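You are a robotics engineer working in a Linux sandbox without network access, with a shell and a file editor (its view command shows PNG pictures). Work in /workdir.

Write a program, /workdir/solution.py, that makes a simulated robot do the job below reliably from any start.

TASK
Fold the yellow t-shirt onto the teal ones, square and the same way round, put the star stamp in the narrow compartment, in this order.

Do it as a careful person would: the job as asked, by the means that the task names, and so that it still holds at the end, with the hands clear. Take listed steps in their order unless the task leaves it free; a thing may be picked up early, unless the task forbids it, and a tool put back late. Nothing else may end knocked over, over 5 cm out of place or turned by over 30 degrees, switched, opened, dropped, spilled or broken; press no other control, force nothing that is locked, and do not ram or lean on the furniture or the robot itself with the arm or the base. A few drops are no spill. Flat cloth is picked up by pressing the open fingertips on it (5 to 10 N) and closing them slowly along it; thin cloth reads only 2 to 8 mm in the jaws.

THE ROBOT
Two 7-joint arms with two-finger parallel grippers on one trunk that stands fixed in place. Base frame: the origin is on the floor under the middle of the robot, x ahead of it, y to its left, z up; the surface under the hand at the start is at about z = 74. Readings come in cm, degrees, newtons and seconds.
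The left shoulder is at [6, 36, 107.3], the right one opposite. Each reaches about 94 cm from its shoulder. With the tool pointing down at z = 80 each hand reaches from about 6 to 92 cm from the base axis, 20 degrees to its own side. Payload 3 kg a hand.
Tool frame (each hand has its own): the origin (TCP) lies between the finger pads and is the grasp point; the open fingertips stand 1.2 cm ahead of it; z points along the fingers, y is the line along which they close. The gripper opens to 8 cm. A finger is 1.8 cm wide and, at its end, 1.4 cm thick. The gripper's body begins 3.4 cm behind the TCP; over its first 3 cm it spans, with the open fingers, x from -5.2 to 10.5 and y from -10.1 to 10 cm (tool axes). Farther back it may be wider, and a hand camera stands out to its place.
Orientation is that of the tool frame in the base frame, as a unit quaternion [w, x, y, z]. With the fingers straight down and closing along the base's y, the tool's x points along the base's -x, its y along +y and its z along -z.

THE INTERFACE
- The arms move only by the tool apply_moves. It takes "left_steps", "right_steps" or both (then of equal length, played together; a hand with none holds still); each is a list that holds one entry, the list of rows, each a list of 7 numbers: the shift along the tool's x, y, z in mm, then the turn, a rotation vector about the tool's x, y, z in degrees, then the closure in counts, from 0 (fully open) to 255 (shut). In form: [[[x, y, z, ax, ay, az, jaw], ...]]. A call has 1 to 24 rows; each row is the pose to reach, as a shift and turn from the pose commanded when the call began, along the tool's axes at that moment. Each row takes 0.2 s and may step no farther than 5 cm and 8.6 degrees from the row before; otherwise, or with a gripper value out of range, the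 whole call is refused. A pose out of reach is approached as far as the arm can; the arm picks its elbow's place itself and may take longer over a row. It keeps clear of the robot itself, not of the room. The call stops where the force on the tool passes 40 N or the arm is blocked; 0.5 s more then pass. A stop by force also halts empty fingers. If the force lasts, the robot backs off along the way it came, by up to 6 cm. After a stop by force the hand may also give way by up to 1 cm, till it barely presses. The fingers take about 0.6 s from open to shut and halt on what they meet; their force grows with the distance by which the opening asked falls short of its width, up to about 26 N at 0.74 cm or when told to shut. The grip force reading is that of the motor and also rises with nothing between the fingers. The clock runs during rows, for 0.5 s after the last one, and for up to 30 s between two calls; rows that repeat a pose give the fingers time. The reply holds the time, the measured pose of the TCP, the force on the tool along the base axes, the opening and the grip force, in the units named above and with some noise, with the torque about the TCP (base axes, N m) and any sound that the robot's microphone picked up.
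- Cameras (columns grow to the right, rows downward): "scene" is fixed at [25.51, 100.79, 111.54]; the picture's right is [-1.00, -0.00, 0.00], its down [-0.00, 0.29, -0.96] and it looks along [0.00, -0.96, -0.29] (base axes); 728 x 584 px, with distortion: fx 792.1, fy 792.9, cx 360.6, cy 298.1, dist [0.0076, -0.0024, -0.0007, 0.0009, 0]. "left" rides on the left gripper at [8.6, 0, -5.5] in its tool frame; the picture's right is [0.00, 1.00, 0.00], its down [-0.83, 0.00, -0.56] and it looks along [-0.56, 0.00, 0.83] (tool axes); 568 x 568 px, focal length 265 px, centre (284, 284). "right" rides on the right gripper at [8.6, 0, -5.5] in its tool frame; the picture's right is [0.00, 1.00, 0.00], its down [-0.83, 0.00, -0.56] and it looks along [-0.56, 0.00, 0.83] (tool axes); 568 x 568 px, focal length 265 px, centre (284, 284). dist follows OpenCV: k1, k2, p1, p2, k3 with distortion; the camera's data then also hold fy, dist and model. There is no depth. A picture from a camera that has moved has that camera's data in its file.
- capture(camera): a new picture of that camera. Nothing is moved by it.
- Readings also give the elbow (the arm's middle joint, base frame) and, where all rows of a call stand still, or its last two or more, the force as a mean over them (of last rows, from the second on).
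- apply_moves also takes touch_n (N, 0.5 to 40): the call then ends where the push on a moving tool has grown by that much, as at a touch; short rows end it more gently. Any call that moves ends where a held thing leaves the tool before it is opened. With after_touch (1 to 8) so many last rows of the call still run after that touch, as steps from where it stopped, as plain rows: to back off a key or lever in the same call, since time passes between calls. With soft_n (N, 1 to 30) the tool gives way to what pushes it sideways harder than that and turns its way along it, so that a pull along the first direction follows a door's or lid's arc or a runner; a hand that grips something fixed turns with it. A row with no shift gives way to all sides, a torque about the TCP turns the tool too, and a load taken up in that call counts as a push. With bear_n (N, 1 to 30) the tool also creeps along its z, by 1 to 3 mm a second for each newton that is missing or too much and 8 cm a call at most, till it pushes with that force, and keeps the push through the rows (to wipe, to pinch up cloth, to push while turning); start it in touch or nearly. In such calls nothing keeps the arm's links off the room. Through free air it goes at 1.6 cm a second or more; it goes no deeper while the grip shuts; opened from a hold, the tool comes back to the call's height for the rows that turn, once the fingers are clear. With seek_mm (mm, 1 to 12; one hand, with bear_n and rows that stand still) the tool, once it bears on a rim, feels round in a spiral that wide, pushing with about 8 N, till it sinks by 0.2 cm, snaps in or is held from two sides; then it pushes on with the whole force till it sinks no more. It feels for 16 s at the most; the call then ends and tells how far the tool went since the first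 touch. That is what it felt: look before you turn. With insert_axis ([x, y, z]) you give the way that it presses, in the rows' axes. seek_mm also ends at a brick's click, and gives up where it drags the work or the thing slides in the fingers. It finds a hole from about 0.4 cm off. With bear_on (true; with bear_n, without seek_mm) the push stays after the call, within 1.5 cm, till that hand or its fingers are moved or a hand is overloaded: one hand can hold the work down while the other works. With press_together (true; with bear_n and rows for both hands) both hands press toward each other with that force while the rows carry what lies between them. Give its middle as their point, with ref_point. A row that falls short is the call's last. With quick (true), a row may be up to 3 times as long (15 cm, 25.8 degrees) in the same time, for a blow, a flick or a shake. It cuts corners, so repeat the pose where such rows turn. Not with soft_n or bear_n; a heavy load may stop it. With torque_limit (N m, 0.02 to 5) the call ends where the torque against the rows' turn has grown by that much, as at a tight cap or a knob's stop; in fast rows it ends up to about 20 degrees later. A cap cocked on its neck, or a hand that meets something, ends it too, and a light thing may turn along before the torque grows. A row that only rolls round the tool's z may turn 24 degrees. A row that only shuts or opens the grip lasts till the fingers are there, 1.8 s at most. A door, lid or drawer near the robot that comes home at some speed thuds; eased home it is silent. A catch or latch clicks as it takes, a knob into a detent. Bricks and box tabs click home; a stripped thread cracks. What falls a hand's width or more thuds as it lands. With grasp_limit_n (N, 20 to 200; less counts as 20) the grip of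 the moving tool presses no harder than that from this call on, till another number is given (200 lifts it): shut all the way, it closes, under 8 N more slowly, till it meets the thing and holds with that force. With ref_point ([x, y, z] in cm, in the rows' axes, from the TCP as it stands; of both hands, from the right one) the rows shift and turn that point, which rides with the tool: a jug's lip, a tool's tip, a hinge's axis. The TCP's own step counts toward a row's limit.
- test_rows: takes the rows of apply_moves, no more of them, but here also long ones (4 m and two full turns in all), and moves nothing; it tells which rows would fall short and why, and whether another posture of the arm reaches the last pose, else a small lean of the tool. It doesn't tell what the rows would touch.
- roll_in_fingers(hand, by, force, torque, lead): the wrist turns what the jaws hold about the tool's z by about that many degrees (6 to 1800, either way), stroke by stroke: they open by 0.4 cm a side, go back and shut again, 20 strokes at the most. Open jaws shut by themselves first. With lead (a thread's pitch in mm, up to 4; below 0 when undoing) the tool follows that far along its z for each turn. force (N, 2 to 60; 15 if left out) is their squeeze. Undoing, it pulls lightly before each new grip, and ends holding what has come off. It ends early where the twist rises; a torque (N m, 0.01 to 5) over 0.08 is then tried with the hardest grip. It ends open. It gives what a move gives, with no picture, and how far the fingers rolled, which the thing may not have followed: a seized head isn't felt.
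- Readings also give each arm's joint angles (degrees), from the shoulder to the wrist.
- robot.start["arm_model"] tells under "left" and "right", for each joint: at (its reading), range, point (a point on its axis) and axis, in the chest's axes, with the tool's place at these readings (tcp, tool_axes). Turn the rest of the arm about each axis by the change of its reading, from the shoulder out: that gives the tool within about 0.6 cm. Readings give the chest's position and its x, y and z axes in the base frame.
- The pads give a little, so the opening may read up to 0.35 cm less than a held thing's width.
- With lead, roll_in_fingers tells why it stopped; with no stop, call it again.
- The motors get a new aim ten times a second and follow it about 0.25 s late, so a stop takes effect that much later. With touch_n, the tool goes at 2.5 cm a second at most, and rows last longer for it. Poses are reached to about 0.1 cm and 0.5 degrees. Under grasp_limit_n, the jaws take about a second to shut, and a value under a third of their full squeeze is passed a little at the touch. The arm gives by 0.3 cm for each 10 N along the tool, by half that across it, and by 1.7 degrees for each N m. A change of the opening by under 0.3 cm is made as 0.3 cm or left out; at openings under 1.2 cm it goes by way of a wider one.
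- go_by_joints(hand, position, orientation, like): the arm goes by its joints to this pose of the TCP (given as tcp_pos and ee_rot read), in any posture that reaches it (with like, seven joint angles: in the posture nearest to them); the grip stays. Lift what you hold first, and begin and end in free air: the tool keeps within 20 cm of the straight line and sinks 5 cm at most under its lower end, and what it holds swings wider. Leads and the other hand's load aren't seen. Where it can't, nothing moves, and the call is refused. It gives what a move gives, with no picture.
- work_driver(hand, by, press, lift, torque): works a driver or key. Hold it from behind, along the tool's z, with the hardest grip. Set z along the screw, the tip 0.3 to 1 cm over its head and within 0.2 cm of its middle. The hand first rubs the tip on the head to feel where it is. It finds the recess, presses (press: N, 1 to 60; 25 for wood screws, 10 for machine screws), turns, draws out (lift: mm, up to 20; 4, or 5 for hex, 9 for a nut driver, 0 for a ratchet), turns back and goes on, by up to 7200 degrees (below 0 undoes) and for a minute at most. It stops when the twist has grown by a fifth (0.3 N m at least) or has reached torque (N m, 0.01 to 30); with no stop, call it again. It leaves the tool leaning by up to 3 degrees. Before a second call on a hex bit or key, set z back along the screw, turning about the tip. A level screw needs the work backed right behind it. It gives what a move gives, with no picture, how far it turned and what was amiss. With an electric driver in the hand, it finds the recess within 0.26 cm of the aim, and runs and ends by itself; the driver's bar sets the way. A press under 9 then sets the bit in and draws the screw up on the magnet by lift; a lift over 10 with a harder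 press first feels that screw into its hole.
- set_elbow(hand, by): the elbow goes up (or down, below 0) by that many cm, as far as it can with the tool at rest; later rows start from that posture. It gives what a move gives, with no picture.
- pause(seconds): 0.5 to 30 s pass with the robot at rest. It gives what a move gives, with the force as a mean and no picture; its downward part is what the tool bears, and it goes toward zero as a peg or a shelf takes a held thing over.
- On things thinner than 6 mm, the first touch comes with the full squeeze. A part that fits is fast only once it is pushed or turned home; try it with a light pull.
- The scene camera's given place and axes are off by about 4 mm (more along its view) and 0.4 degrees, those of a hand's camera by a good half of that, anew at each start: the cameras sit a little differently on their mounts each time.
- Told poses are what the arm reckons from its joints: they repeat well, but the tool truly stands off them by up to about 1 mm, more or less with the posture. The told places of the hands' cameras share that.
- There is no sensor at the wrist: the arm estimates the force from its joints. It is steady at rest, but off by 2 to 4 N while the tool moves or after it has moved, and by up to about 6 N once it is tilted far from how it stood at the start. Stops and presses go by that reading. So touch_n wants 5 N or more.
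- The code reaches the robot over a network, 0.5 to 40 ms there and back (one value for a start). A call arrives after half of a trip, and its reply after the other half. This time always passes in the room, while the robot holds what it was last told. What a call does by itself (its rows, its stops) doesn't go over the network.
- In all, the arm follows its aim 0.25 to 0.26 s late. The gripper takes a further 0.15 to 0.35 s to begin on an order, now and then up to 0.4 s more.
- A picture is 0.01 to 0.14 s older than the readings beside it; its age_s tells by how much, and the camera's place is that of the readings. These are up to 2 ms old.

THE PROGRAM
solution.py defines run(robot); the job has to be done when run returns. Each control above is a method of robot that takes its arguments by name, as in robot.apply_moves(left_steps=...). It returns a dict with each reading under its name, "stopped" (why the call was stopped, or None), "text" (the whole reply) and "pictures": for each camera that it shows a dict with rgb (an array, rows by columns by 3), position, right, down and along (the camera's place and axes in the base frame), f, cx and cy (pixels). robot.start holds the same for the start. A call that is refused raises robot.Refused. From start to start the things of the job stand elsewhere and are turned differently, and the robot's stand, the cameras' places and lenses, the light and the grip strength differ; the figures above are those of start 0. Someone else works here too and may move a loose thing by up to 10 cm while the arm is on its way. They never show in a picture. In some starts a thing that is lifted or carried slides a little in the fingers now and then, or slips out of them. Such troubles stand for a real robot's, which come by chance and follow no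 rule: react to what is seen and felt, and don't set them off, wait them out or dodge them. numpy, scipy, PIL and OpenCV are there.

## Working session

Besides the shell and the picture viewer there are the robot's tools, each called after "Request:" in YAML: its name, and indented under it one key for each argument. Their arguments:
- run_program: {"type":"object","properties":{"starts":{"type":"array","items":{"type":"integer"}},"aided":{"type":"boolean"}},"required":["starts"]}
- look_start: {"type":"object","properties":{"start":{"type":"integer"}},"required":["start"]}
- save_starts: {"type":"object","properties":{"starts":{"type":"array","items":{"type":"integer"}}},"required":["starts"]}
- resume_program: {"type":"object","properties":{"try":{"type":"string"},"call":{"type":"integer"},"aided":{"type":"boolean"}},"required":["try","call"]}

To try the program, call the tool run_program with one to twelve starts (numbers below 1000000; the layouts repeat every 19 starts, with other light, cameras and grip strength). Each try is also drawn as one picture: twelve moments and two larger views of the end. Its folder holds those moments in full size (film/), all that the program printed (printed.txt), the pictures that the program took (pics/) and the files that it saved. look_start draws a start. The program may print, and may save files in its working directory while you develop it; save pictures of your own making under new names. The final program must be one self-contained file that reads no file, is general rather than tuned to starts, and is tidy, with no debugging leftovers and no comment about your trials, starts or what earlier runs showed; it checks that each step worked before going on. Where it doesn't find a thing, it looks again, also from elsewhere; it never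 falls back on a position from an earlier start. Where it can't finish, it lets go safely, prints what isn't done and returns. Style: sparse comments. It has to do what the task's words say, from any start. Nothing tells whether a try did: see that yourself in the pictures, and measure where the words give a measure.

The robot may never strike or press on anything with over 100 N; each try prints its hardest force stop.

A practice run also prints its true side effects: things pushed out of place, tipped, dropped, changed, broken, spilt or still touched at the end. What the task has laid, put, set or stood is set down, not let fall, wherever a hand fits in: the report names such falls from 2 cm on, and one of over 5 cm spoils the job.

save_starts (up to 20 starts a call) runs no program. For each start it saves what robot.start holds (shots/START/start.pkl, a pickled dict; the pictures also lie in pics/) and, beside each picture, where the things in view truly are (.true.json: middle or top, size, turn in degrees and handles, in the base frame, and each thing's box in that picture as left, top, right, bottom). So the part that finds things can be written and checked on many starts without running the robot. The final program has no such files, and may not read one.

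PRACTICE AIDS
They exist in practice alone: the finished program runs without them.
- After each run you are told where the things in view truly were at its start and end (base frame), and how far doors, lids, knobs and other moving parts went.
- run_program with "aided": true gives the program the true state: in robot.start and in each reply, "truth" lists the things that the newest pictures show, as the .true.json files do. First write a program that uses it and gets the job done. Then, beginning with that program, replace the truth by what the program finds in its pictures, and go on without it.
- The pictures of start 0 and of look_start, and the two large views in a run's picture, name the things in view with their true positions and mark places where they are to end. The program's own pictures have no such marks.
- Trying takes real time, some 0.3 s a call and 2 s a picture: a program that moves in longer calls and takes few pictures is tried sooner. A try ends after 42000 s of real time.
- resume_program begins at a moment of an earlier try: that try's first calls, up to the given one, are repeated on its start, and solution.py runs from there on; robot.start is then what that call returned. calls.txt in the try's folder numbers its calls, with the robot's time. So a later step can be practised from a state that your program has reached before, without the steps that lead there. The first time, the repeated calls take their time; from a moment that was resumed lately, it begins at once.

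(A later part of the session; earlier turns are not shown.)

View /workdir/tmp/m0.png

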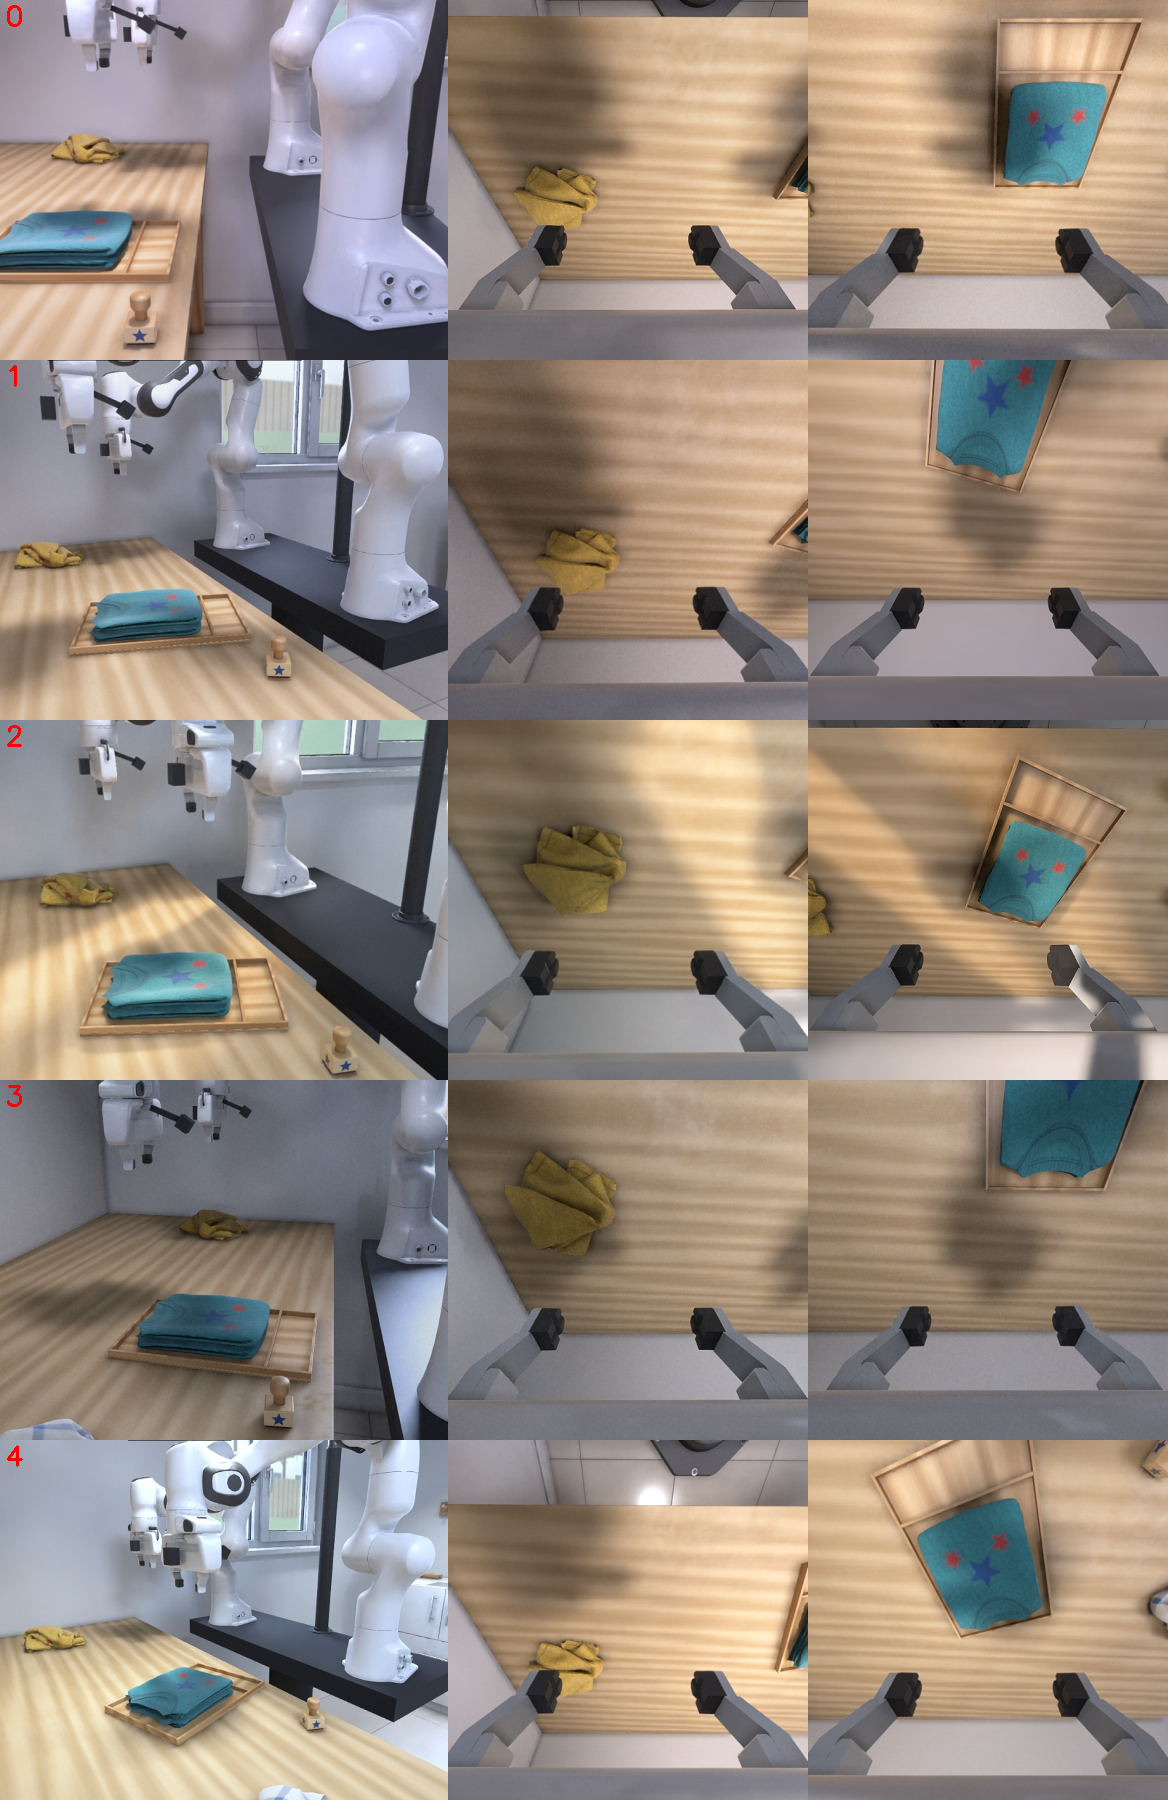

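View /workdir/tmp/m5.png

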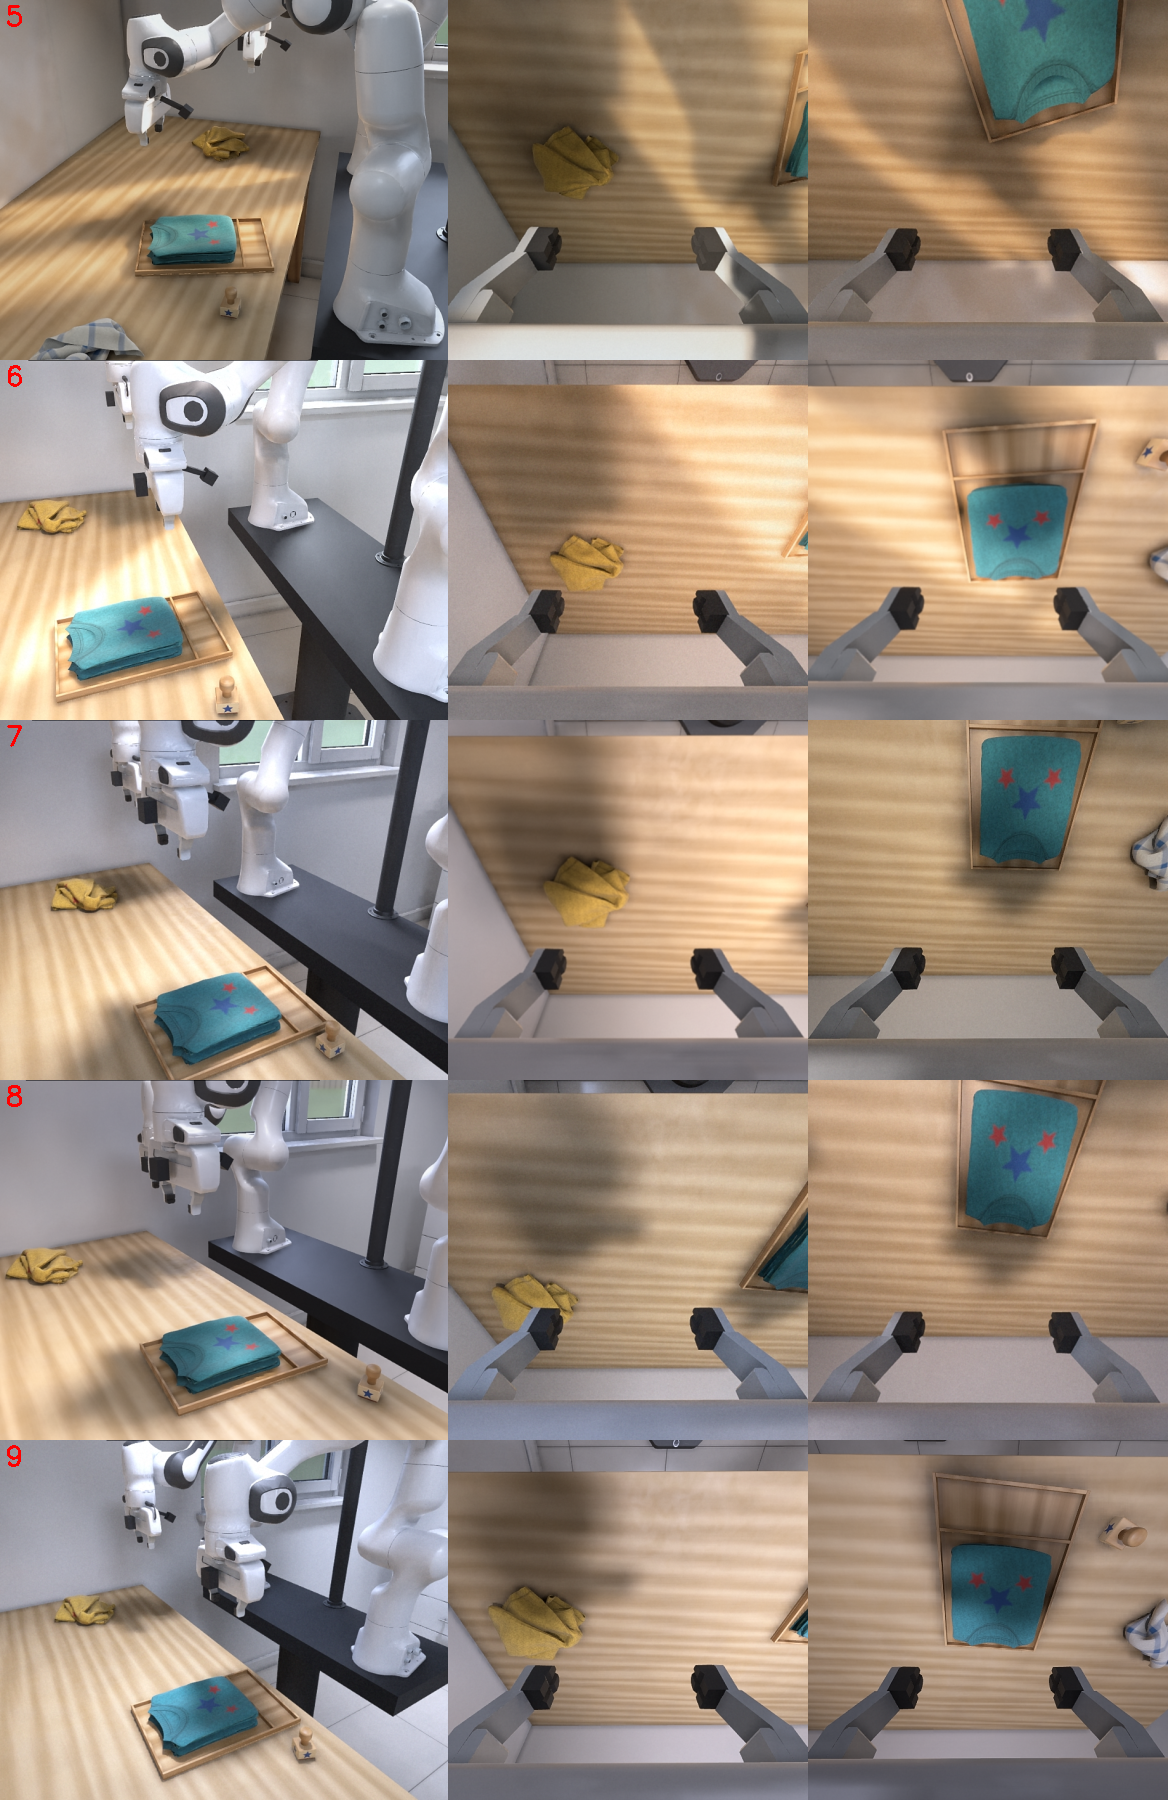

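```bash
cd /workdir; mkdir -p src; cat > src/base.py <<'E'
import math
import numpy as np
import cv2
from scipy.spatial.transform import Rotation as Rot

HANDS = ("left", "right")
OPEN, SHUT = 0, 255


def unit(v):
    v = np.asarray(v, float)
    return v / (np.linalg.norm(v) + 1e-12)


def pose_down(yaw=0.0, lean=0.0, toward=None):
    """Fingers down, camera looking along yaw; the fingertips lean by `lean` degrees along `toward`."""
    R = Rot.from_euler("z", yaw, degrees=True) * Rot.from_matrix(np.diag([-1.0, 1.0, -1.0]))
    if lean:
        a = math.radians(yaw if toward is None else toward)
        R = Rot.from_rotvec(np.array([math.sin(a), -math.cos(a), 0.0]) * math.radians(lean)) * R
    return R.as_matrix()


class Rig:
    def __init__(self, robot):
        self.robot = robot
        self.last = robot.start
        self.jaw = {h: (OPEN if robot.start[h + "_finger_gap"] > 7 else SHUT if robot.start[h + "_finger_gap"] < 1.5 else 255*(1-robot.start[h + "_finger_gap"]/8)) for h in HANDS}

    def pos(self, h):
        return np.array(self.last[h + "_tcp_pos"], float)

    def rot(self, h):
        w, x, y, z = self.last[h + "_ee_rot"]
        return Rot.from_quat([x, y, z, w]).as_matrix()

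    def gap(self, h):
        return self.last[h + "_finger_gap"]

    def note(self, reply):
        self.last = {**self.last, **reply}
        return reply

    def rows(self, h, poses):
        p0, R0 = self.pos(h), self.rot(h)
        return [[*(R0.T @ (p - p0) * 10).tolist(), *Rot.from_matrix(R0.T @ R).as_rotvec(degrees=True).tolist(), float(j)]
                for p, R, j in poses]

    def play(self, tracks, **kw):
        n = len(next(iter(tracks.values())))
        for i in range(0, n, 24):
            r = self.note(self.robot.apply_moves(**{h + "_steps": [self.rows(h, t[i:i + 24])] for h, t in tracks.items()}, **kw))
            if r["stopped"]:
                print("STOP", r["stopped"])
                break
        return r

    def line(self, a, b, n):
        turn = Rot.from_matrix(a[1].T @ b[1]).as_rotvec()
        return [(a[0] + (b[0] - a[0]) * k / n, a[1] @ Rot.from_rotvec(turn * k / n).as_matrix(), b[2]) for k in range(1, n + 1)]

    def move(self, step=4.5, turn=8.0, hold=0, **kw):
        ways = {h: kw.pop(h) for h in HANDS if h in kw}
        ways = {h: w if isinstance(w, list) else [w] for h, w in ways.items()}
        cur = {h: (self.pos(h), self.rot(h), self.jaw[h]) for h in ways}
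        tracks = {h: [] for h in ways}
        for k in range(len(next(iter(ways.values())))):
            nxt, n = {}, 1
            for h, w in ways.items():
                p, R, j = (tuple(w[k]) + (None, None))[:3]
                nxt[h] = (cur[h][0] if p is None else np.asarray(p, float), cur[h][1] if R is None else R, cur[h][2] if j is None else j)
                ang = Rot.from_matrix(cur[h][1].T @ nxt[h][1]).magnitude()
                n = max(n, math.ceil(np.linalg.norm(nxt[h][0] - cur[h][0]) / step), math.ceil(math.degrees(ang) / turn))
            for h in ways:
                tracks[h] += self.line(cur[h], nxt[h], n)
            cur = nxt
        for h in ways:
            tracks[h] += [cur[h]] * hold
            self.jaw[h] = cur[h][2]
        return self.play(tracks, **kw)

    def snap(self, cam):
        r = self.note(self.robot.capture(camera=cam))
        return r["pictures"][cam]
E
cat > tmp/e1.py <<'E'
import time,os
def run(robot):
    g=Rig(robot)
    print(os.getcwd(), os.listdir('.'), os.path.exists('/workdir/src/base.py'))
    T=[t for t in robot.start['truth'] if 'yellow' in t['name']][0] if isinstance(robot.start['truth'],list) else robot.start['truth']
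    print(T)
    c=np.array(T['centre'])
    t=time.time()
    r=g.move(right=((c[0]-5,c[1],100),pose_down(0,-20)))
    print(time.time()-t, r['text'], list(r.keys()), list(r['pictures'].keys()))
    t=time.time(); g.snap('right'); print('snap',time.time()-t)
    r=g.move(right=((c[0],c[1],85),pose_down(0)))
    g.snap('right')
    t=time.time()
    r=g.move(right=((c[0],c[1],75),),touch_n=6)
    print(time.time()-t,r['text'])
    t=time.time()
    r=g.move(right=(None,None,255),hold=4)
    print(time.time()-t,r['text'])
    g.snap('right')
    t=time.time()
    r=g.move(right=[((c[0],c[1],100),),((55,-30,130),)],left=[((45,15,105),pose_down(-45)),((50,10,105),pose_down(-90,45))],hold=3)
    print(time.time()-t,r['text'])
    g.snap('left'); g.snap('right'); g.snap('scene')
    print(g.last['truth'])
E
cat src/base.py tmp/e1.py > solution.py
```

```text
(no output)
```

Request:
run_program:
  starts: [0]
  aided: true

```text
start 0: the program ran to its end; ended at 15 s after 11 calls; force stops 0; side effects: tee is still touched; picture: runs/002_start0/film.png
truly, at the start (base frame, cm): yellow t-shirt middle [67.3, -50.1, 76.2], its own corners (two of the hem, then the upper outer ends) [[62.6, -53.0, 74.3], [67.7, -49.4, 74.2], [71.4, -55.8, 74.1], [61.4, -39.3, 74.2]], the middle of its top edge [71.4, -46.0, 74.2], 22% lying open; star stamp middle [35.4, 46.5, 77.1], turned -88.0 degrees; narrow compartment top [37.0, 21.1, 74.5], turned -90.0 degrees; folded teal t-shirt middle [52.9, 21.0, 77.6], turned -90.0 degrees; folded teal t-shirt middle [53.6, 21.0, 75.5], turned -91.0 degrees; shirt tray middle [49.9, 21.1, 74.8], turned -90.0 degrees
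truly, at the end (base frame, cm): yellow t-shirt middle [55.0, -30.7, 125.0], its own corners (two of the hem, then the upper outer ends) [[50.2, -30.7, 125.6], [54.3, -30.0, 125.3], [58.8, -37.1, 113.7], [49.9, -30.0, 116.0]], the middle of its top edge [59.3, -29.6, 119.3], 15% lying open; star stamp middle [35.4, 46.5, 77.1], turned -88.0 degrees; narrow compartment top [37.0, 21.1, 74.5], turned -90.0 degrees; folded teal t-shirt middle [52.9, 21.0, 77.6], turned -90.0 degrees; folded teal t-shirt middle [53.6, 21.0, 75.5], turned -91.0 degrees; shirt tray middle [49.9, 21.1, 74.8], turned -90.0 degrees
: 0.0
left_joint angles: [27.2, -7.1, 6.2, 128.7, 0.8, 58.4, 32.8]
left_elbow: [9.41, 33.3, 139.71]
right_tcp_pos: [67.38, -50.08, 76.83]
right_ee_rot: [-0.003, -0.002, 1.0, -0.004]
right_force: [-0.9, 1.0, 3.7]
right_mean force: [-0.43, 0.99, 3.3]
right_torque: [0.16, -0.09, 0.13]
right_finger_gap: 1.22
right_finger_force: 22.4
right_joint angles: [-9.7, 41.0, -3.2, 107.1, 3.1, 32.2, -14.8]
right_elbow: [32.5, -41.0, 125.8]
right joints allow a turn about the tool's z of: [160.0, -230.0]
chest position: [-0.01, 0.03, 107.31]
chest axes: [[1.0, 0.0, 0.0001], [0.0, 1.0, -0.0001], [-0.0001, 0.0001, 1.0]]
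52.24159359931946 time_s: 15.2
left_tcp_pos: [49.98, 9.98, 105.0]
left_ee_rot: [0.272, 0.652, 0.654, -0.271]
left_force: [-0.6, 0.3, -1.7]
left_mean force: [-0.23, 0.1, -1.52]
left_torque: [-0.15, 0.36, -0.03]
left_finger_gap: 8.0
left_finger_force: 0.0
left_joint angles: [47.9, -10.1, -26.2, 139.0, 55.9, 46.4, -107.4]
left_elbow: [9.9, 37.2, 139.69]
right_tcp_pos: [54.78, -30.2, 129.93]
right_ee_rot: [-0.002, -0.001, 1.0, -0.003]
right_force: [-0.8, 0.6, -0.6]
right_mean force: [-0.99, 0.95, -0.32]
right_torque: [0.19, -0.12, 0.02]
right_finger_gap: 1.19
right_finger_force: 21.8
right_joint angles: [1.4, -10.0, 4.8, 96.1, 0.5, 94.1, 6.1]
right_elbow: [8.61, -35.21, 139.8]
left joints allow a turn about the tool's z of: [100.0, -220.0]
right joints allow a turn about the tool's z of: [110.0, -210.0]
chest position: [-0.0, 0.02, 107.31]
chest axes: [[1.0, 0.0, 0.0], [0.0, 1.0, 0.0], [0.0, 0.0, 1.0]]
[{'name': 'yellow t-shirt', 'centre': [55.0, -30.7, 125.0], 'corners': [[46.1, -32.8, 123.9], [61.3, -36.9, 116.3], [63.6, -26.8, 121.5], [51.8, -23.5, 123.9]], 'top_z': 131.8, 'own_corners': [[50.2, -30.7, 125.6], [54.3, -30.0, 125.3], [58.8, -37.3, 113.7], [49.9, -30.0, 116.1]], 'lies_open': 0.15, 'neck': [59.3, -29.7, 119.3]}, {'name': 'star stamp', 'centre': [35.4, 46.5, 77.1], 'size': [3.8, 3.8, 6.3], 'yaw': -88.0, 'tilt': 0, 'foot_top_z': [74.0, 80.3]}, {'name': 'narrow compartment', 'top': [37.0, 21.1, 74.5], 'size': [21.0, 5.8], 'yaw': -90.0}, {'name': 'folded teal t-shirt', 'centre': [52.9, 21.0, 77.6], 'size': [18.9, 22.9, 2.1], 'yaw': -90.0, 'tilt': 0, 'foot_top_z': [76.6, 78.7]}, {'name': 'folded teal t-shirt', 'centre': [53.6, 21.0, 75.5], 'size': [18.9, 22.9, 2.1], 'yaw': -91.0, 'tilt': 0, 'foot_top_z': [74.3, 76.7]}, {'name': 'shirt tray', 'centre': [49.9, 21.1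, 74.8], 'size': [23.0, 33.0, 1.6], 'yaw': -90.0, 'tilt': 0, 'foot_top_z': [74.0, 75.6]}]
```

```bash
cd /workdir; ls -R runs/002_start0; cat runs/002_start0/calls.txt; head -c 2500 runs/002_start0/printed.txt
```

```text
runs/002_start0:
calls.txt
film
film.png
pics
printed.txt
solution.py

runs/002_start0/film:
00_0s.png
01_0s.png
02_8s.png
03_8s.png
04_8s.png
05_15s.png
06_15s.png
07_15s.png
08_15s.png
09_15s.png
10_15s.png
11_15s.png

runs/002_start0/pics:
000_left.json
000_left.png
000_right.json
000_right.png
000_scene.json
000_scene.png
002_right.json
002_right.png
004_right.json
004_right.png
008_right.json
008_right.png
011_left.json
011_left.png
012_right.json
012_right.png
013_scene.json
013_scene.png
1 1.9 s apply_moves
2 1.9 s capture
3 3.4 s apply_moves
4 3.4 s capture
5 7.7 s apply_moves
6 11.1 s apply_moves
7 11.1 s capture
8 15.2 s apply_moves
9 15.3 s capture
10 15.3 s capture
11 15.3 s capture
/workdir/runs/002_start0 ['.link', 'solution.py', 'printed.txt', 'pics'] True
{'name': 'yellow t-shirt', 'centre': [67.3, -50.1, 76.2], 'corners': [[56.6, -53.2, 75.5], [68.9, -59.4, 75.7], [77.5, -45.5, 75.1], [60.3, -39.3, 74.5]], 'top_z': 80.5, 'own_corners': [[62.6, -53.0, 74.3], [67.7, -49.4, 74.2], [71.4, -55.8, 74.1], [61.4, -39.3, 74.2]], 'lies_open': 0.22, 'neck': [71.4, -46.0, 74.2]}
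1.338106393814087 time_s: 1.9
left_tcp_pos: [47.8, 8.33, 105.86]
left_ee_rot: [0.0, 0.001, 1.0, 0.0]
left_force: [-0.1, -1.8, -0.2]
left_torque: [0.15, 0.01, 0.13]
left_finger_gap: 8.0
left_finger_force: 0.1
left_joint angles: [27.2, -7.1, 6.2, 128.7, 0.8, 58.4, 32.8]
left_elbow: [9.3, 33.29, 139.7]
right_tcp_pos: [62.3, -50.09, 99.99]
right_ee_rot: [-0.173, 0.0, 0.985, 0.002]
right_force: [1.3, 0.4, 0.5]
right_torque: [0.12, 0.01, 0.01]
right_finger_gap: 8.0
right_finger_force: 0.1
right_joint angles: [-7.6, 21.1, -5.9, 98.0, -2.2, 80.4, -12.6]
right_elbow: [24.8, -39.29, 133.79]
right joints allow a turn about the tool's z of: [140.0, -200.0]
chest position: [0.02, 0.01, 107.31]
chest axes: [[1.0, 0.0001, -0.0001], [-0.0001, 1.0, 0.0], [0.0001, 0.0, 1.0]] ['stopped', 'text', 'time_s', 'left_tcp_pos', 'left_ee_rot', 'left_force', 'left_torque', 'left_finger_gap', 'left_finger_force', 'left_joint angles', 'left_elbow', 'right_tcp_pos', 'right_ee_rot', 'right_force', 'right_torque', 'right_finger_gap', 'right_finger_force', 'right_joint angles', 'right_elbow', "right joints allow a turn about the tool's z of", 'chest position', 'chest axes', 'truth', 'pictures'] []
snap 0.6978232860565186
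STOP stopped in row 3 (right hand): the force on the tool changed by as much as was asked; the commanded pose now lies on the row's line, as far along as the tool got
28.409217596054077 time_s: 7.7
left_tcp_pos: [47.76, 8.33, 105.86]
left_ee_rot: [0.0, 0.001, 1.0, 0.001]
left_force: [0.3, -0.9, 1.1]
left_torque: [0.0, 0.11, 0.03]
left_finger_gap: 8.0
left_finger_force: 0.0
left_joint angles: [27.2, -7.1, 6.2, 128.7, 0.8, 58.4, 32.8]
left_elbow: [9.41, 33.3, 139.71]
right_tcp_pos: [67.41, -50.16, 76.89]
right_ee_rot: [-0.001, 0.002, 1.0, -0.003]
right_force: [0.0, 1.1, 3.3]
right_torque: [0.1, -0.04, 0.08]
right_finger_gap: 8.0
right_finger_force: 0.1
right_joint angles: [-9.7, 40.9, -3.2, 107.2, 3.2, 32.0, -14.7]
right_elbow: [32.5, -41.0, 125.8]
right joints allow a turn about the tool's z of: [160.0, -230.0]
chest position: [-0.02, 0.03, 107.31]
chest axes: [[1.0, 0.0, 0.0002], [0.
```

View /workdir/runs/002_start0/film.png

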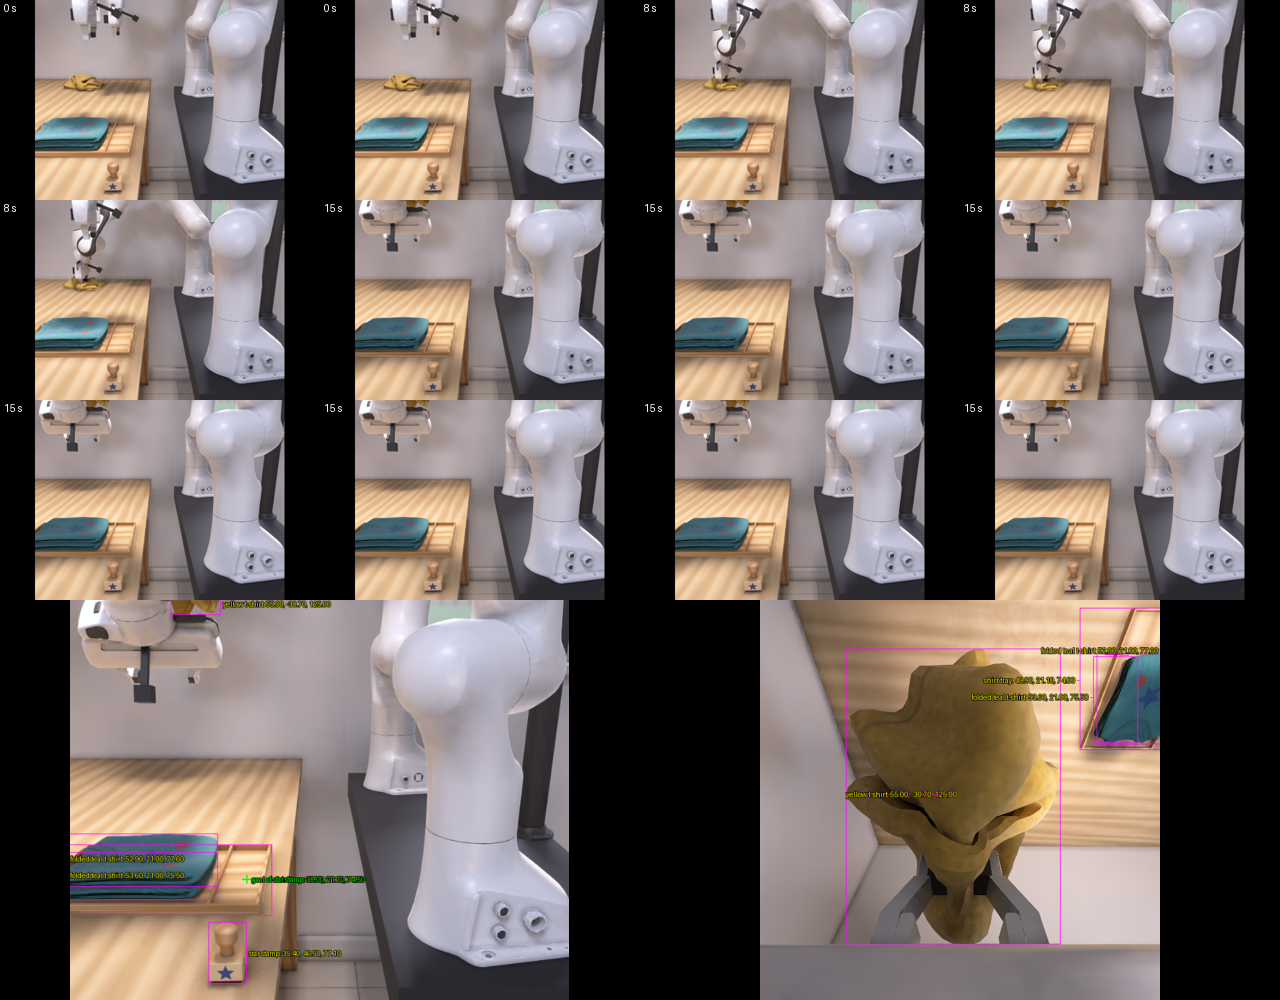

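```bash
cd /workdir; cat > tmp/tile.py <<'E'
import sys,cv2,numpy as np,os
def tile(files,out,h=400,cols=4,label=True):
    ims=[]
    for f in files:
        im=cv2.imread(f) if isinstance(f,str) else f
        im=cv2.resize(im,(int(im.shape[1]*h/im.shape[0]),h),interpolation=cv2.INTER_AREA if im.shape[0]>h else cv2.INTER_CUBIC)
        if label and isinstance(f,str): cv2.putText(im,os.path.basename(f)[:-4],(3,14),0,0.45,(0,0,255),1)
        ims.append(im)
    rows=[np.hstack(ims[i:i+cols]) for i in range(0,len(ims),cols)]
    w=max(r.shape[1] for r in rows)
    cv2.imwrite(out,np.vstack([np.pad(r,((0,0),(0,w-r.shape[1]),(0,0))) for r in rows]))
if __name__=='__main__':
    tile(sys.argv[3:],'/workdir/tmp/t.png',int(sys.argv[1]),int(sys.argv[2]))
E
cd runs/002_start0/pics; python3 /workdir/tmp/tile.py 568 2 002_right.png 004_right.png 008_right.png 011_left.png
```

```text
(no output)
```

View /workdir/tmp/t.png

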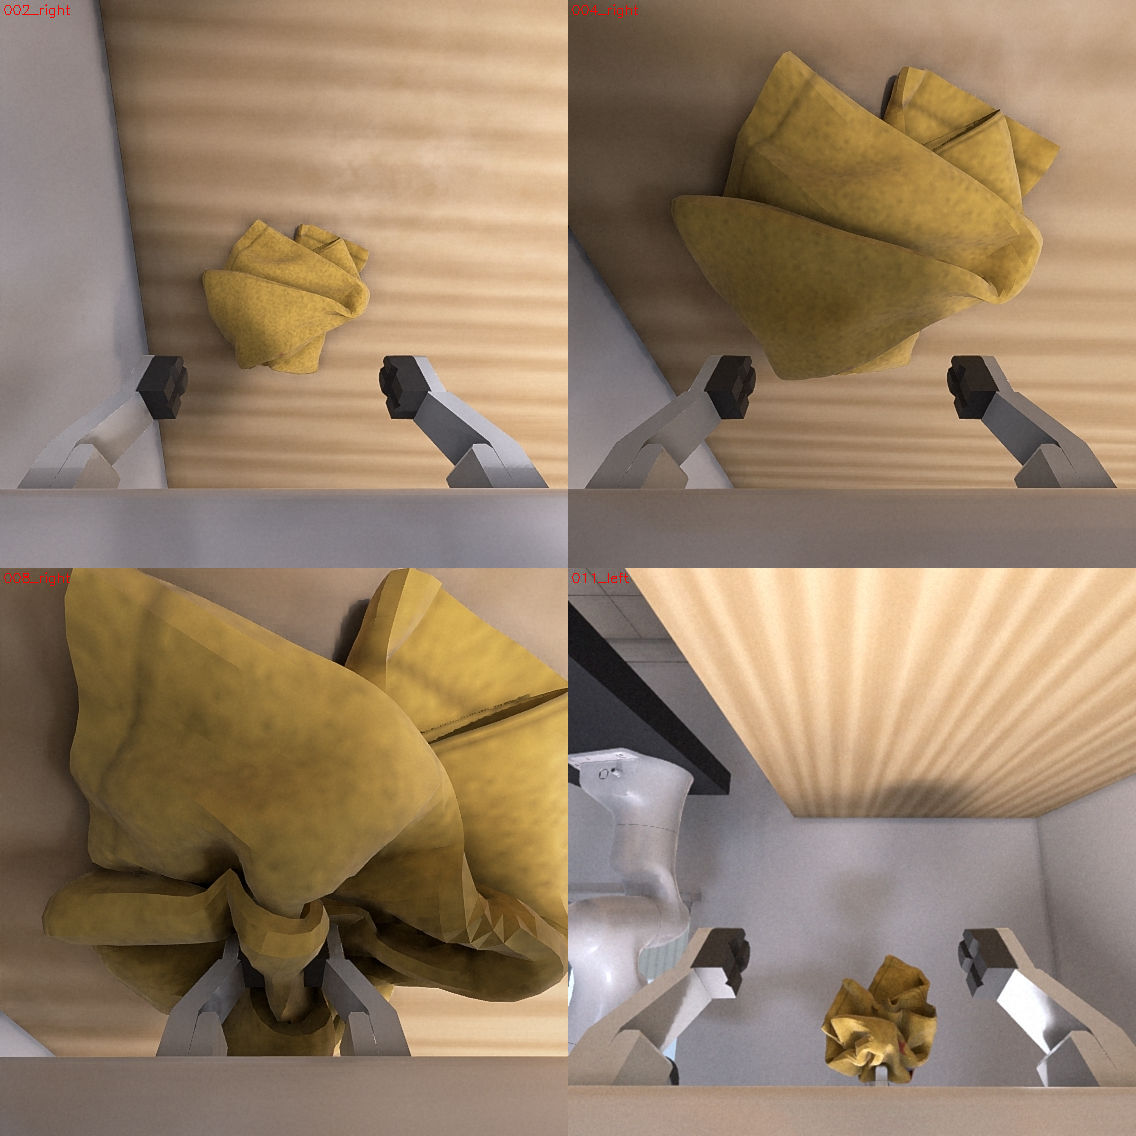

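```bash
cd /workdir; cat > src/dbg.py <<'E'
import time, json
T0=time.time()
def tee(g):
    for t in g.last.get('truth',[]):
        if 'yellow' in t['name']: return t
def log(g,tag):
    t=tee(g)
    s=f"[{tag}] t={g.last['time_s']} real={time.time()-T0:.0f} L={g.pos('left').round(1).tolist()} {g.gap('left')} R={g.pos('right').round(1).tolist()} {g.gap('right')}"
    if t: s+=f"\n     own={t['own_corners']} neck={t['neck']} open={t['lies_open']} top={t['top_z']}"
    print(s,flush=True)
E
cat > tmp/e2.py <<'E'
def run(robot):
    g=Rig(robot)
    T=tee(g); c=np.array(T['centre']); P=np.array(T['own_corners'][3])
    d=unit((c-P)[:2]); p=P[:2]+d*1.5
    yaw=math.degrees(math.atan2(d[1],d[0]))
    log(g,'start')
    R=pose_down(yaw+90)
    g.move(right=[((p[0],p[1],85),R,120),((p[0],p[1],76.5),)],left=[((45,10,105),pose_down(-45)),((45,10,100),pose_down(-90,45))])
    log(g,'above'); g.snap('right')
    g.move(right=((p[0],p[1],74.6),),touch_n=6)
    log(g,'touch'); print(g.last['right_force'])
    g.move(right=[(None,None,165),(None,None,210),(None,None,255)],bear_n=7)
    log(g,'shut'); print(g.last['right_force']); g.snap('right')
    g.move(right=[((p[0],p[1],100),),((45,-35,143),)],left=[((45,10,100),),((45,10,100),)])
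    log(g,'lifted')
    for k in range(4):
        g.note(robot.pause(seconds=0.5)); log(g,'pause')
    g.snap('left'); g.snap('scene'); g.snap('right')
E
cat src/base.py src/dbg.py tmp/e2.py > solution.py
```

```text
(no output)
```

Request:
run_program:
  starts: [0,3,5]
  aided: true

```text
start 0: the program ran to its end; ended at 15 s after 13 calls; force stops 0; side effects: tee is still touched; picture: runs/003_start0/film.png
truly, at the start (base frame, cm): yellow t-shirt middle [67.3, -50.1, 76.2], its own corners (two of the hem, then the upper outer ends) [[62.6, -53.0, 74.3], [67.7, -49.4, 74.2], [71.4, -55.8, 74.1], [61.4, -39.3, 74.2]], the middle of its top edge [71.4, -46.0, 74.2], 22% lying open; star stamp middle [35.4, 46.5, 77.1], turned -88.0 degrees; narrow compartment top [37.0, 21.1, 74.5], turned -90.0 degrees; folded teal t-shirt middle [52.9, 21.0, 77.6], turned -90.0 degrees; folded teal t-shirt middle [53.6, 21.0, 75.5], turned -91.0 degrees; shirt tray middle [49.9, 21.1, 74.8], turned -90.0 degrees
truly, at the end (base frame, cm): yellow t-shirt middle [46.1, -35.5, 127.3], its own corners (two of the hem, then the upper outer ends) [[43.0, -40.3, 125.1], [43.3, -35.2, 116.0], [50.4, -39.4, 107.8], [44.9, -34.5, 141.2]], the middle of its top edge [43.5, -29.3, 115.9], 13% lying open; star stamp middle [35.4, 46.5, 77.1], turned -88.0 degrees; narrow compartment top [37.0, 21.1, 74.5], turned -90.0 degrees; folded teal t-shirt middle [52.9, 21.0, 77.6], turned -90.0 degrees; folded teal t-shirt middle [53.6, 21.0, 75.5], turned -91.0 degrees; shirt tray middle [49.9, 21.1, 74.8], turned -90.0 degrees
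[start] t=0.0 real=0 L=[47.8, 8.3, 105.8] 8.0 R=[45.0, -30.9, 104.3] 8.0
     own=[[62.6, -53.0, 74.3], [67.7, -49.4, 74.2], [71.4, -55.8, 74.1], [61.4, -39.3, 74.2]] neck=[71.4, -46.0, 74.2] open=0.22 top=80.5
[above] t=3.6 real=8 L=[44.9, 9.9, 100.0] 8.0 R=[62.1, -40.6, 76.6] 4.21
     own=[[62.6, -53.0, 74.2], [67.7, -49.4, 74.2], [71.4, -55.8, 74.1], [61.5, -39.3, 74.3]] neck=[71.4, -46.0, 74.2] open=0.22 top=80.5
STOP stopped in row 1 (right hand): the force on the tool changed by as much as was asked; the commanded pose now lies on the row's line, as far along as the tool got
[touch] t=4.7 real=18 L=[44.9, 10.0, 100.0] 8.0 R=[62.1, -40.6, 76.5] 4.21
     own=[[62.6, -53.0, 74.2], [67.7, -49.4, 74.2], [71.4, -55.8, 74.1], [61.5, -39.3, 74.2]] neck=[71.4, -46.0, 74.2] open=0.22 top=80.5
[0.5, 2.0, 3.3]
[shut] t=6.4 real=33 L=[45.0, 10.0, 100.0] 8.0 R=[62.2, -40.7, 76.3] 0.29
     own=[[62.4, -52.8, 74.1], [67.6, -49.2, 74.2], [71.4, -55.8, 74.1], [61.6, -40.1, 74.9]] neck=[71.2, -45.5, 74.3] open=0.22 top=80.3
[1.2, 1.4, 8.0]
[lifted] t=10.4 real=59 L=[45.0, 9.9, 100.0] 8.0 R=[45.4, -35.1, 142.8] 0.29
     own=[[41.9, -39.6, 125.1], [41.6, -34.2, 116.3], [47.7, -40.0, 107.7], [44.8, -34.5, 141.2]] neck=[42.5, -28.3, 116.3] open=0.12 top=142.9
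[pause] t=11.4 real=64 L=[45.0, 10.0, 100.0] 8.0 R=[45.4, -35.1, 142.8] 0.29
     own=[[42.7, -40.0, 125.1], [42.9, -34.9, 116.1], [48.6, -39.3, 107.8], [44.9, -34.5, 141.2]] neck=[43.4, -29.0, 116.0] open=0.12 top=142.9
[pause] t=12.5 real=70 L=[45.0, 10.0, 100.0] 8.0 R=[45.4, -35.1, 142.8] 0.29
     own=[[42.9, -40.2, 125.1], [43.2, -35.1, 116.0], [49.8, -39.5, 107.8], [44.9, -34.5, 141.2]] neck=[43.6, -29.2, 115.9] open=0.12 top=142.9
[pause] t=13.5 real=75 L=[45.0, 10.0, 100.0] 8.0 R=[45.4, -35.1, 142.8] 0.29
     own=[[43.0, -40.3, 125.1], [43.3, -35.2, 116.0], [50.2, -39.5, 107.8], [44.9, -34.5, 141.2]] neck=[43.6, -29.3, 115.9] open=0.13 top=142.9
[pause] t=14.5 real=80 L=[45.0, 10.0, 100.0] 8.0 R=[45.4, -35.1, 142.8] 0.29
     own=[[43.0, -40.3, 125.1], [43.3, -35.2, 116.0], [50.3, -39.4, 107.8], [44.9, -34.5, 141.2]] neck=[43.5, -29.3, 115.9] open=0.13 top=142.9

start 3: the program ran to its end; ended at 20 s after 13 calls; force stops 0; side effects: tee is still touched; picture: runs/003_start3/film.png
truly, at the start (base frame, cm): yellow t-shirt middle [63.2, -49.6, 76.2], its own corners (two of the hem, then the upper outer ends) [[58.2, -52.0, 74.3], [63.6, -49.0, 74.2], [66.6, -55.7, 74.1], [58.6, -38.2, 74.2]], the middle of its top edge [67.7, -46.0, 74.2], 22% lying open; star stamp middle [32.0, 45.9, 77.1], turned -84.0 degrees; narrow compartment top [31.7, 24.3, 74.5], turned -91.0 degrees; folded teal t-shirt middle [47.6, 23.9, 77.6], turned -90.0 degrees; folded teal t-shirt middle [48.3, 23.9, 75.5], turned -91.0 degrees; shirt tray middle [44.5, 24.1, 74.8], turned -91.0 degrees
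truly, at the end (base frame, cm): yellow t-shirt middle [45.0, -35.3, 123.0], its own corners (two of the hem, then the upper outer ends) [[40.0, -39.4, 123.8], [45.0, -36.6, 107.7], [49.8, -30.4, 101.8], [44.4, -34.7, 140.7]], the middle of its top edge [41.8, -36.1, 114.7], 11% lying open; star stamp middle [32.0, 45.9, 77.1], turned -84.0 degrees; narrow compartment top [31.7, 24.3, 74.5], turned -91.0 degrees; folded teal t-shirt middle [47.6, 23.9, 77.6], turned -90.0 degrees; folded teal t-shirt middle [48.3, 23.9, 75.5], turned -91.0 degrees; shirt tray middle [44.5, 24.1, 74.8], turned -91.0 degrees
[start] t=0.0 real=0 L=[62.8, 13.2, 103.8] 8.0 R=[60.0, -35.7, 105.0] 8.0
     own=[[58.2, -52.0, 74.3], [63.6, -49.0, 74.2], [66.6, -55.7, 74.1], [58.6, -38.2, 74.2]] neck=[67.7, -46.0, 74.2] open=0.22 top=80.5
[above] t=3.4 real=7 L=[45.0, 10.0, 100.1] 8.0 R=[59.1, -39.6, 76.6] 4.19
     own=[[58.2, -52.0, 74.2], [63.6, -49.0, 74.2], [66.6, -55.7, 74.1], [58.7, -38.3, 74.3]] neck=[67.7, -46.0, 74.2] open=0.22 top=80.5
STOP stopped in row 1 (right hand): the force on the tool changed by as much as was asked; the commanded pose now lies on the row's line, as far along as the tool got
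[touch] t=4.5 real=18 L=[45.0, 10.0, 100.0] 8.0 R=[59.2, -39.7, 76.4] 4.19
     own=[[58.2, -52.0, 74.2], [63.6, -49.0, 74.2], [66.6, -55.7, 74.1], [58.6, -38.3, 74.2]] neck=[67.7, -46.0, 74.2] open=0.22 top=80.5
[1.5, 0.1, 3.6]
[shut] t=11.4 real=77 L=[45.0, 10.0, 100.0] 8.0 R=[59.2, -39.6, 76.4] 0.59
     own=[[58.1, -51.7, 74.1], [63.6, -48.7, 74.2], [66.6, -55.7, 74.1], [58.6, -38.6, 75.0]] neck=[67.6, -45.6, 74.3] open=0.23 top=80.3
[1.9, -0.3, 6.9]
[lifted] t=15.4 real=103 L=[45.0, 10.0, 100.0] 8.0 R=[45.0, -35.4, 142.7] 0.3
     own=[[39.1, -38.9, 123.9], [43.4, -36.2, 107.6], [48.9, -29.9, 101.7], [44.4, -34.7, 140.7]] neck=[40.7, -35.8, 114.8] open=0.11 top=142.5
[pause] t=16.5 real=107 L=[45.0, 10.0, 100.0] 8.0 R=[45.0, -35.4, 142.8] 0.3
     own=[[39.9, -39.1, 123.8], [44.4, -36.1, 107.7], [49.6, -30.8, 101.7], [44.4, -34.7, 140.7]] neck=[41.4, -35.7, 114.7] open=0.11 top=142.5
[pause] t=17.5 real=111 L=[45.0, 10.0, 100.0] 8.0 R=[45.0, -35.4, 142.8] 0.3
     own=[[40.1, -39.5, 123.8], [44.8, -36.5, 107.7], [49.4, -30.3, 101.8], [44.4, -34.7, 140.7]] neck=[41.7, -36.1, 114.7] open=0.11 top=142.5
[pause] t=18.5 real=115 L=[45.0, 10.0, 100.0] 8.0 R=[45.0, -35.4, 142.8] 0.3
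     own=[[40.0, -39.5, 123.8], [44.9, -36.6, 107.7], [49.6, -30.3, 101.8], [44.4, -34.7, 140.7]] neck=[41.8, -36.2, 114.7] open=0.11 top=142.5
[pause] t=19.5 real=119 L=[45.0, 10.0, 100.0] 8.0 R=[45.0, -35.4, 142.8] 0.3
     own=[[40.0, -39.4, 123.8], [45.0, -36.7, 107.7], [49.9, -30.5, 101.8], [44.4, -34.7, 140.7]] neck=[41.8, -36.1, 114.7] open=0.11 top=142.5

start 5: the program ran to its end; ended at 19 s after 13 calls; force stops 0; side effects: tee is still touched; picture: runs/003_start5/film.png
truly, at the start (base frame, cm): yellow t-shirt middle [59.7, -41.5, 76.2], its own corners (two of the hem, then the upper outer ends) [[54.3, -42.7, 74.3], [60.2, -41.0, 74.2], [61.6, -48.3, 74.1], [57.8, -29.4, 74.2]], the middle of its top edge [64.9, -39.0, 74.2], 22% lying open; star stamp middle [34.2, 44.0, 77.1], turned -90.0 degrees; narrow compartment top [34.5, 18.4, 74.5], turned -72.0 degrees; folded teal t-shirt middle [49.7, 23.2, 77.6], turned -71.0 degrees; folded teal t-shirt middle [50.4, 23.7, 75.5], turned -72.0 degrees; shirt tray middle [46.7, 22.4, 74.8], turned -72.0 degrees
truly, at the end (base frame, cm): yellow t-shirt middle [44.4, -34.9, 122.8], its own corners (two of the hem, then the upper outer ends) [[35.3, -37.9, 125.4], [44.2, -37.5, 107.3], [48.1, -29.4, 101.5], [44.2, -34.4, 140.6]], the middle of its top edge [40.6, -36.5, 114.7], 12% lying open; star stamp middle [34.2, 44.0, 77.1], turned -90.0 degrees; narrow compartment top [34.5, 18.4, 74.5], turned -72.0 degrees; folded teal t-shirt middle [49.7, 23.2, 77.6], turned -71.0 degrees; folded teal t-shirt middle [50.4, 23.7, 75.5], turned -72.0 degrees; shirt tray middle [46.7, 22.4, 74.8], turned -72.0 degrees
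[start] t=0.0 real=0 L=[62.1, 16.1, 101.3] 8.0 R=[44.9, -26.5, 109.6] 8.0
     own=[[54.3, -42.7, 74.3], [60.2, -41.0, 74.2], [61.6, -48.3, 74.1], [57.8, -29.4, 74.2]] neck=[64.9, -39.0, 74.2] open=0.22 top=80.5
[above] t=3.6 real=7 L=[44.9, 10.0, 100.0] 8.0 R=[58.0, -30.9, 76.6] 4.21
     own=[[54.3, -42.7, 74.2], [60.2, -41.0, 74.2], [61.6, -48.3, 74.1], [57.9, -29.4, 74.3]] neck=[64.9, -39.0, 74.2] open=0.22 top=80.5
STOP stopped in row 1 (right hand): the force on the tool changed by as much as was asked; the commanded pose now lies on the row's line, as far along as the tool got
[touch] t=4.7 real=17 L=[44.9, 10.0, 100.0] 8.0 R=[58.1, -30.9, 76.4] 4.21
     own=[[54.2, -42.7, 74.2], [60.2, -41.0, 74.2], [61.6, -48.3, 74.1], [57.8, -29.4, 74.2]] neck=[64.9, -39.0, 74.2] open=0.22 top=80.5
[-0.6, -0.7, 2.7]
[shut] t=11.0 real=70 L=[44.9, 10.0, 100.0] 8.0 R=[58.1, -31.0, 76.3] 0.43
     own=[[54.2, -42.5, 74.1], [60.2, -40.8, 74.2], [61.5, -48.2, 74.1], [57.6, -30.0, 74.9]] neck=[64.9, -38.6, 74.3] open=0.22 top=80.3
[1.5, -1.1, 7.0]
[lifted] t=14.9 real=94 L=[45.1, 10.0, 100.0] 8.0 R=[45.0, -35.1, 142.8] 0.39
     own=[[34.6, -38.7, 125.9], [42.6, -37.7, 107.3], [46.7, -29.5, 101.4], [44.1, -34.4, 140.6]] neck=[39.6, -37.3, 114.9] open=0.12 top=143.0
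[pause] t=15.9 real=98 L=[45.1, 10.0, 100.0] 8.0 R=[45.0, -35.1, 142.7] 0.39
     own=[[35.0, -37.4, 125.4], [43.7, -37.2, 107.2], [48.1, -30.0, 101.4], [44.2, -34.4, 140.6]] neck=[40.4, -36.2, 114.8] open=0.12 top=142.9
[pause] t=16.9 real=102 L=[45.1, 10.0, 100.0] 8.0 R=[45.0, -35.1, 142.7] 0.39
     own=[[35.3, -37.9, 125.4], [44.2, -37.4, 107.3], [48.0, -29.4, 101.5], [44.2, -34.4, 140.6]] neck=[40.6, -36.4, 114.7] open=0.12 top=142.9
[pause] t=17.9 real=106 L=[45.1, 10.0, 100.0] 8.0 R=[45.0, -35.1, 142.7] 0.39
     own=[[35.3, -38.2, 125.4], [44.4, -37.5, 107.3], [47.6, -28.9, 101.5], [44.2, -34.4, 140.6]] neck=[40.8, -36.6, 114.7] open=0.12 top=142.9
[pause] t=18.9 real=109 L=[45.1, 10.0, 100.0] 8.0 R=[45.0, -35.1, 142.7] 0.39
     own=[[35.3, -37.9, 125.4], [44.2, -37.5, 107.3], [48.0, -29.4, 101.5], [44.2, -34.4, 140.6]] neck=[40.6, -36.5, 114.7] open=0.12 top=142.9
```

```bash
cd /workdir; ls -la --time-style=full-iso runs/*/printed.txt runs/*/solution.py
```

```text
-rw-r--r-- 1 agent agent 5445 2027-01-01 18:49:46.620960397 +0000 runs/002_start0/printed.txt
-rw-r--r-- 1 agent agent 4373 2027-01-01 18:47:30.819725585 +0000 runs/002_start0/solution.py
-rw-r--r-- 1 agent agent 2151 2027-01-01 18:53:38.812973254 +0000 runs/003_start0/printed.txt
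-rw-r--r-- 1 agent agent 4627 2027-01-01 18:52:17.732768721 +0000 runs/003_start0/solution.py
-rw-r--r-- 1 agent agent 2156 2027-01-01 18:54:16.942577536 +0000 runs/003_start3/printed.txt
-rw-r--r-- 1 agent agent 4627 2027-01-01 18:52:17.575981249 +0000 runs/003_start3/solution.py
-rw-r--r-- 1 agent agent 2161 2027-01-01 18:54:06.363190789 +0000 runs/003_start5/printed.txt
-rw-r--r-- 1 agent agent 4627 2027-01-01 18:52:16.919277319 +0000 runs/003_start5/solution.py
```

```bash
cd /workdir; ls runs/003_start3/pics; cd runs; python3 /workdir/tmp/tile.py 450 3 $(ls 003_start3/pics/*right.png | sed -n 2,3p) $(ls 003_start3/pics/*right.png | tail -1) $(for s in 0 3 5; do ls 003_start$s/pics/*left.png | tail -1; done)
```

```text
000_left.json
000_left.png
000_right.json
000_right.png
000_scene.json
000_scene.png
002_right.json
002_right.png
006_right.json
006_right.png
013_left.json
013_left.png
014_scene.json
014_scene.png
015_right.json
015_right.png
```

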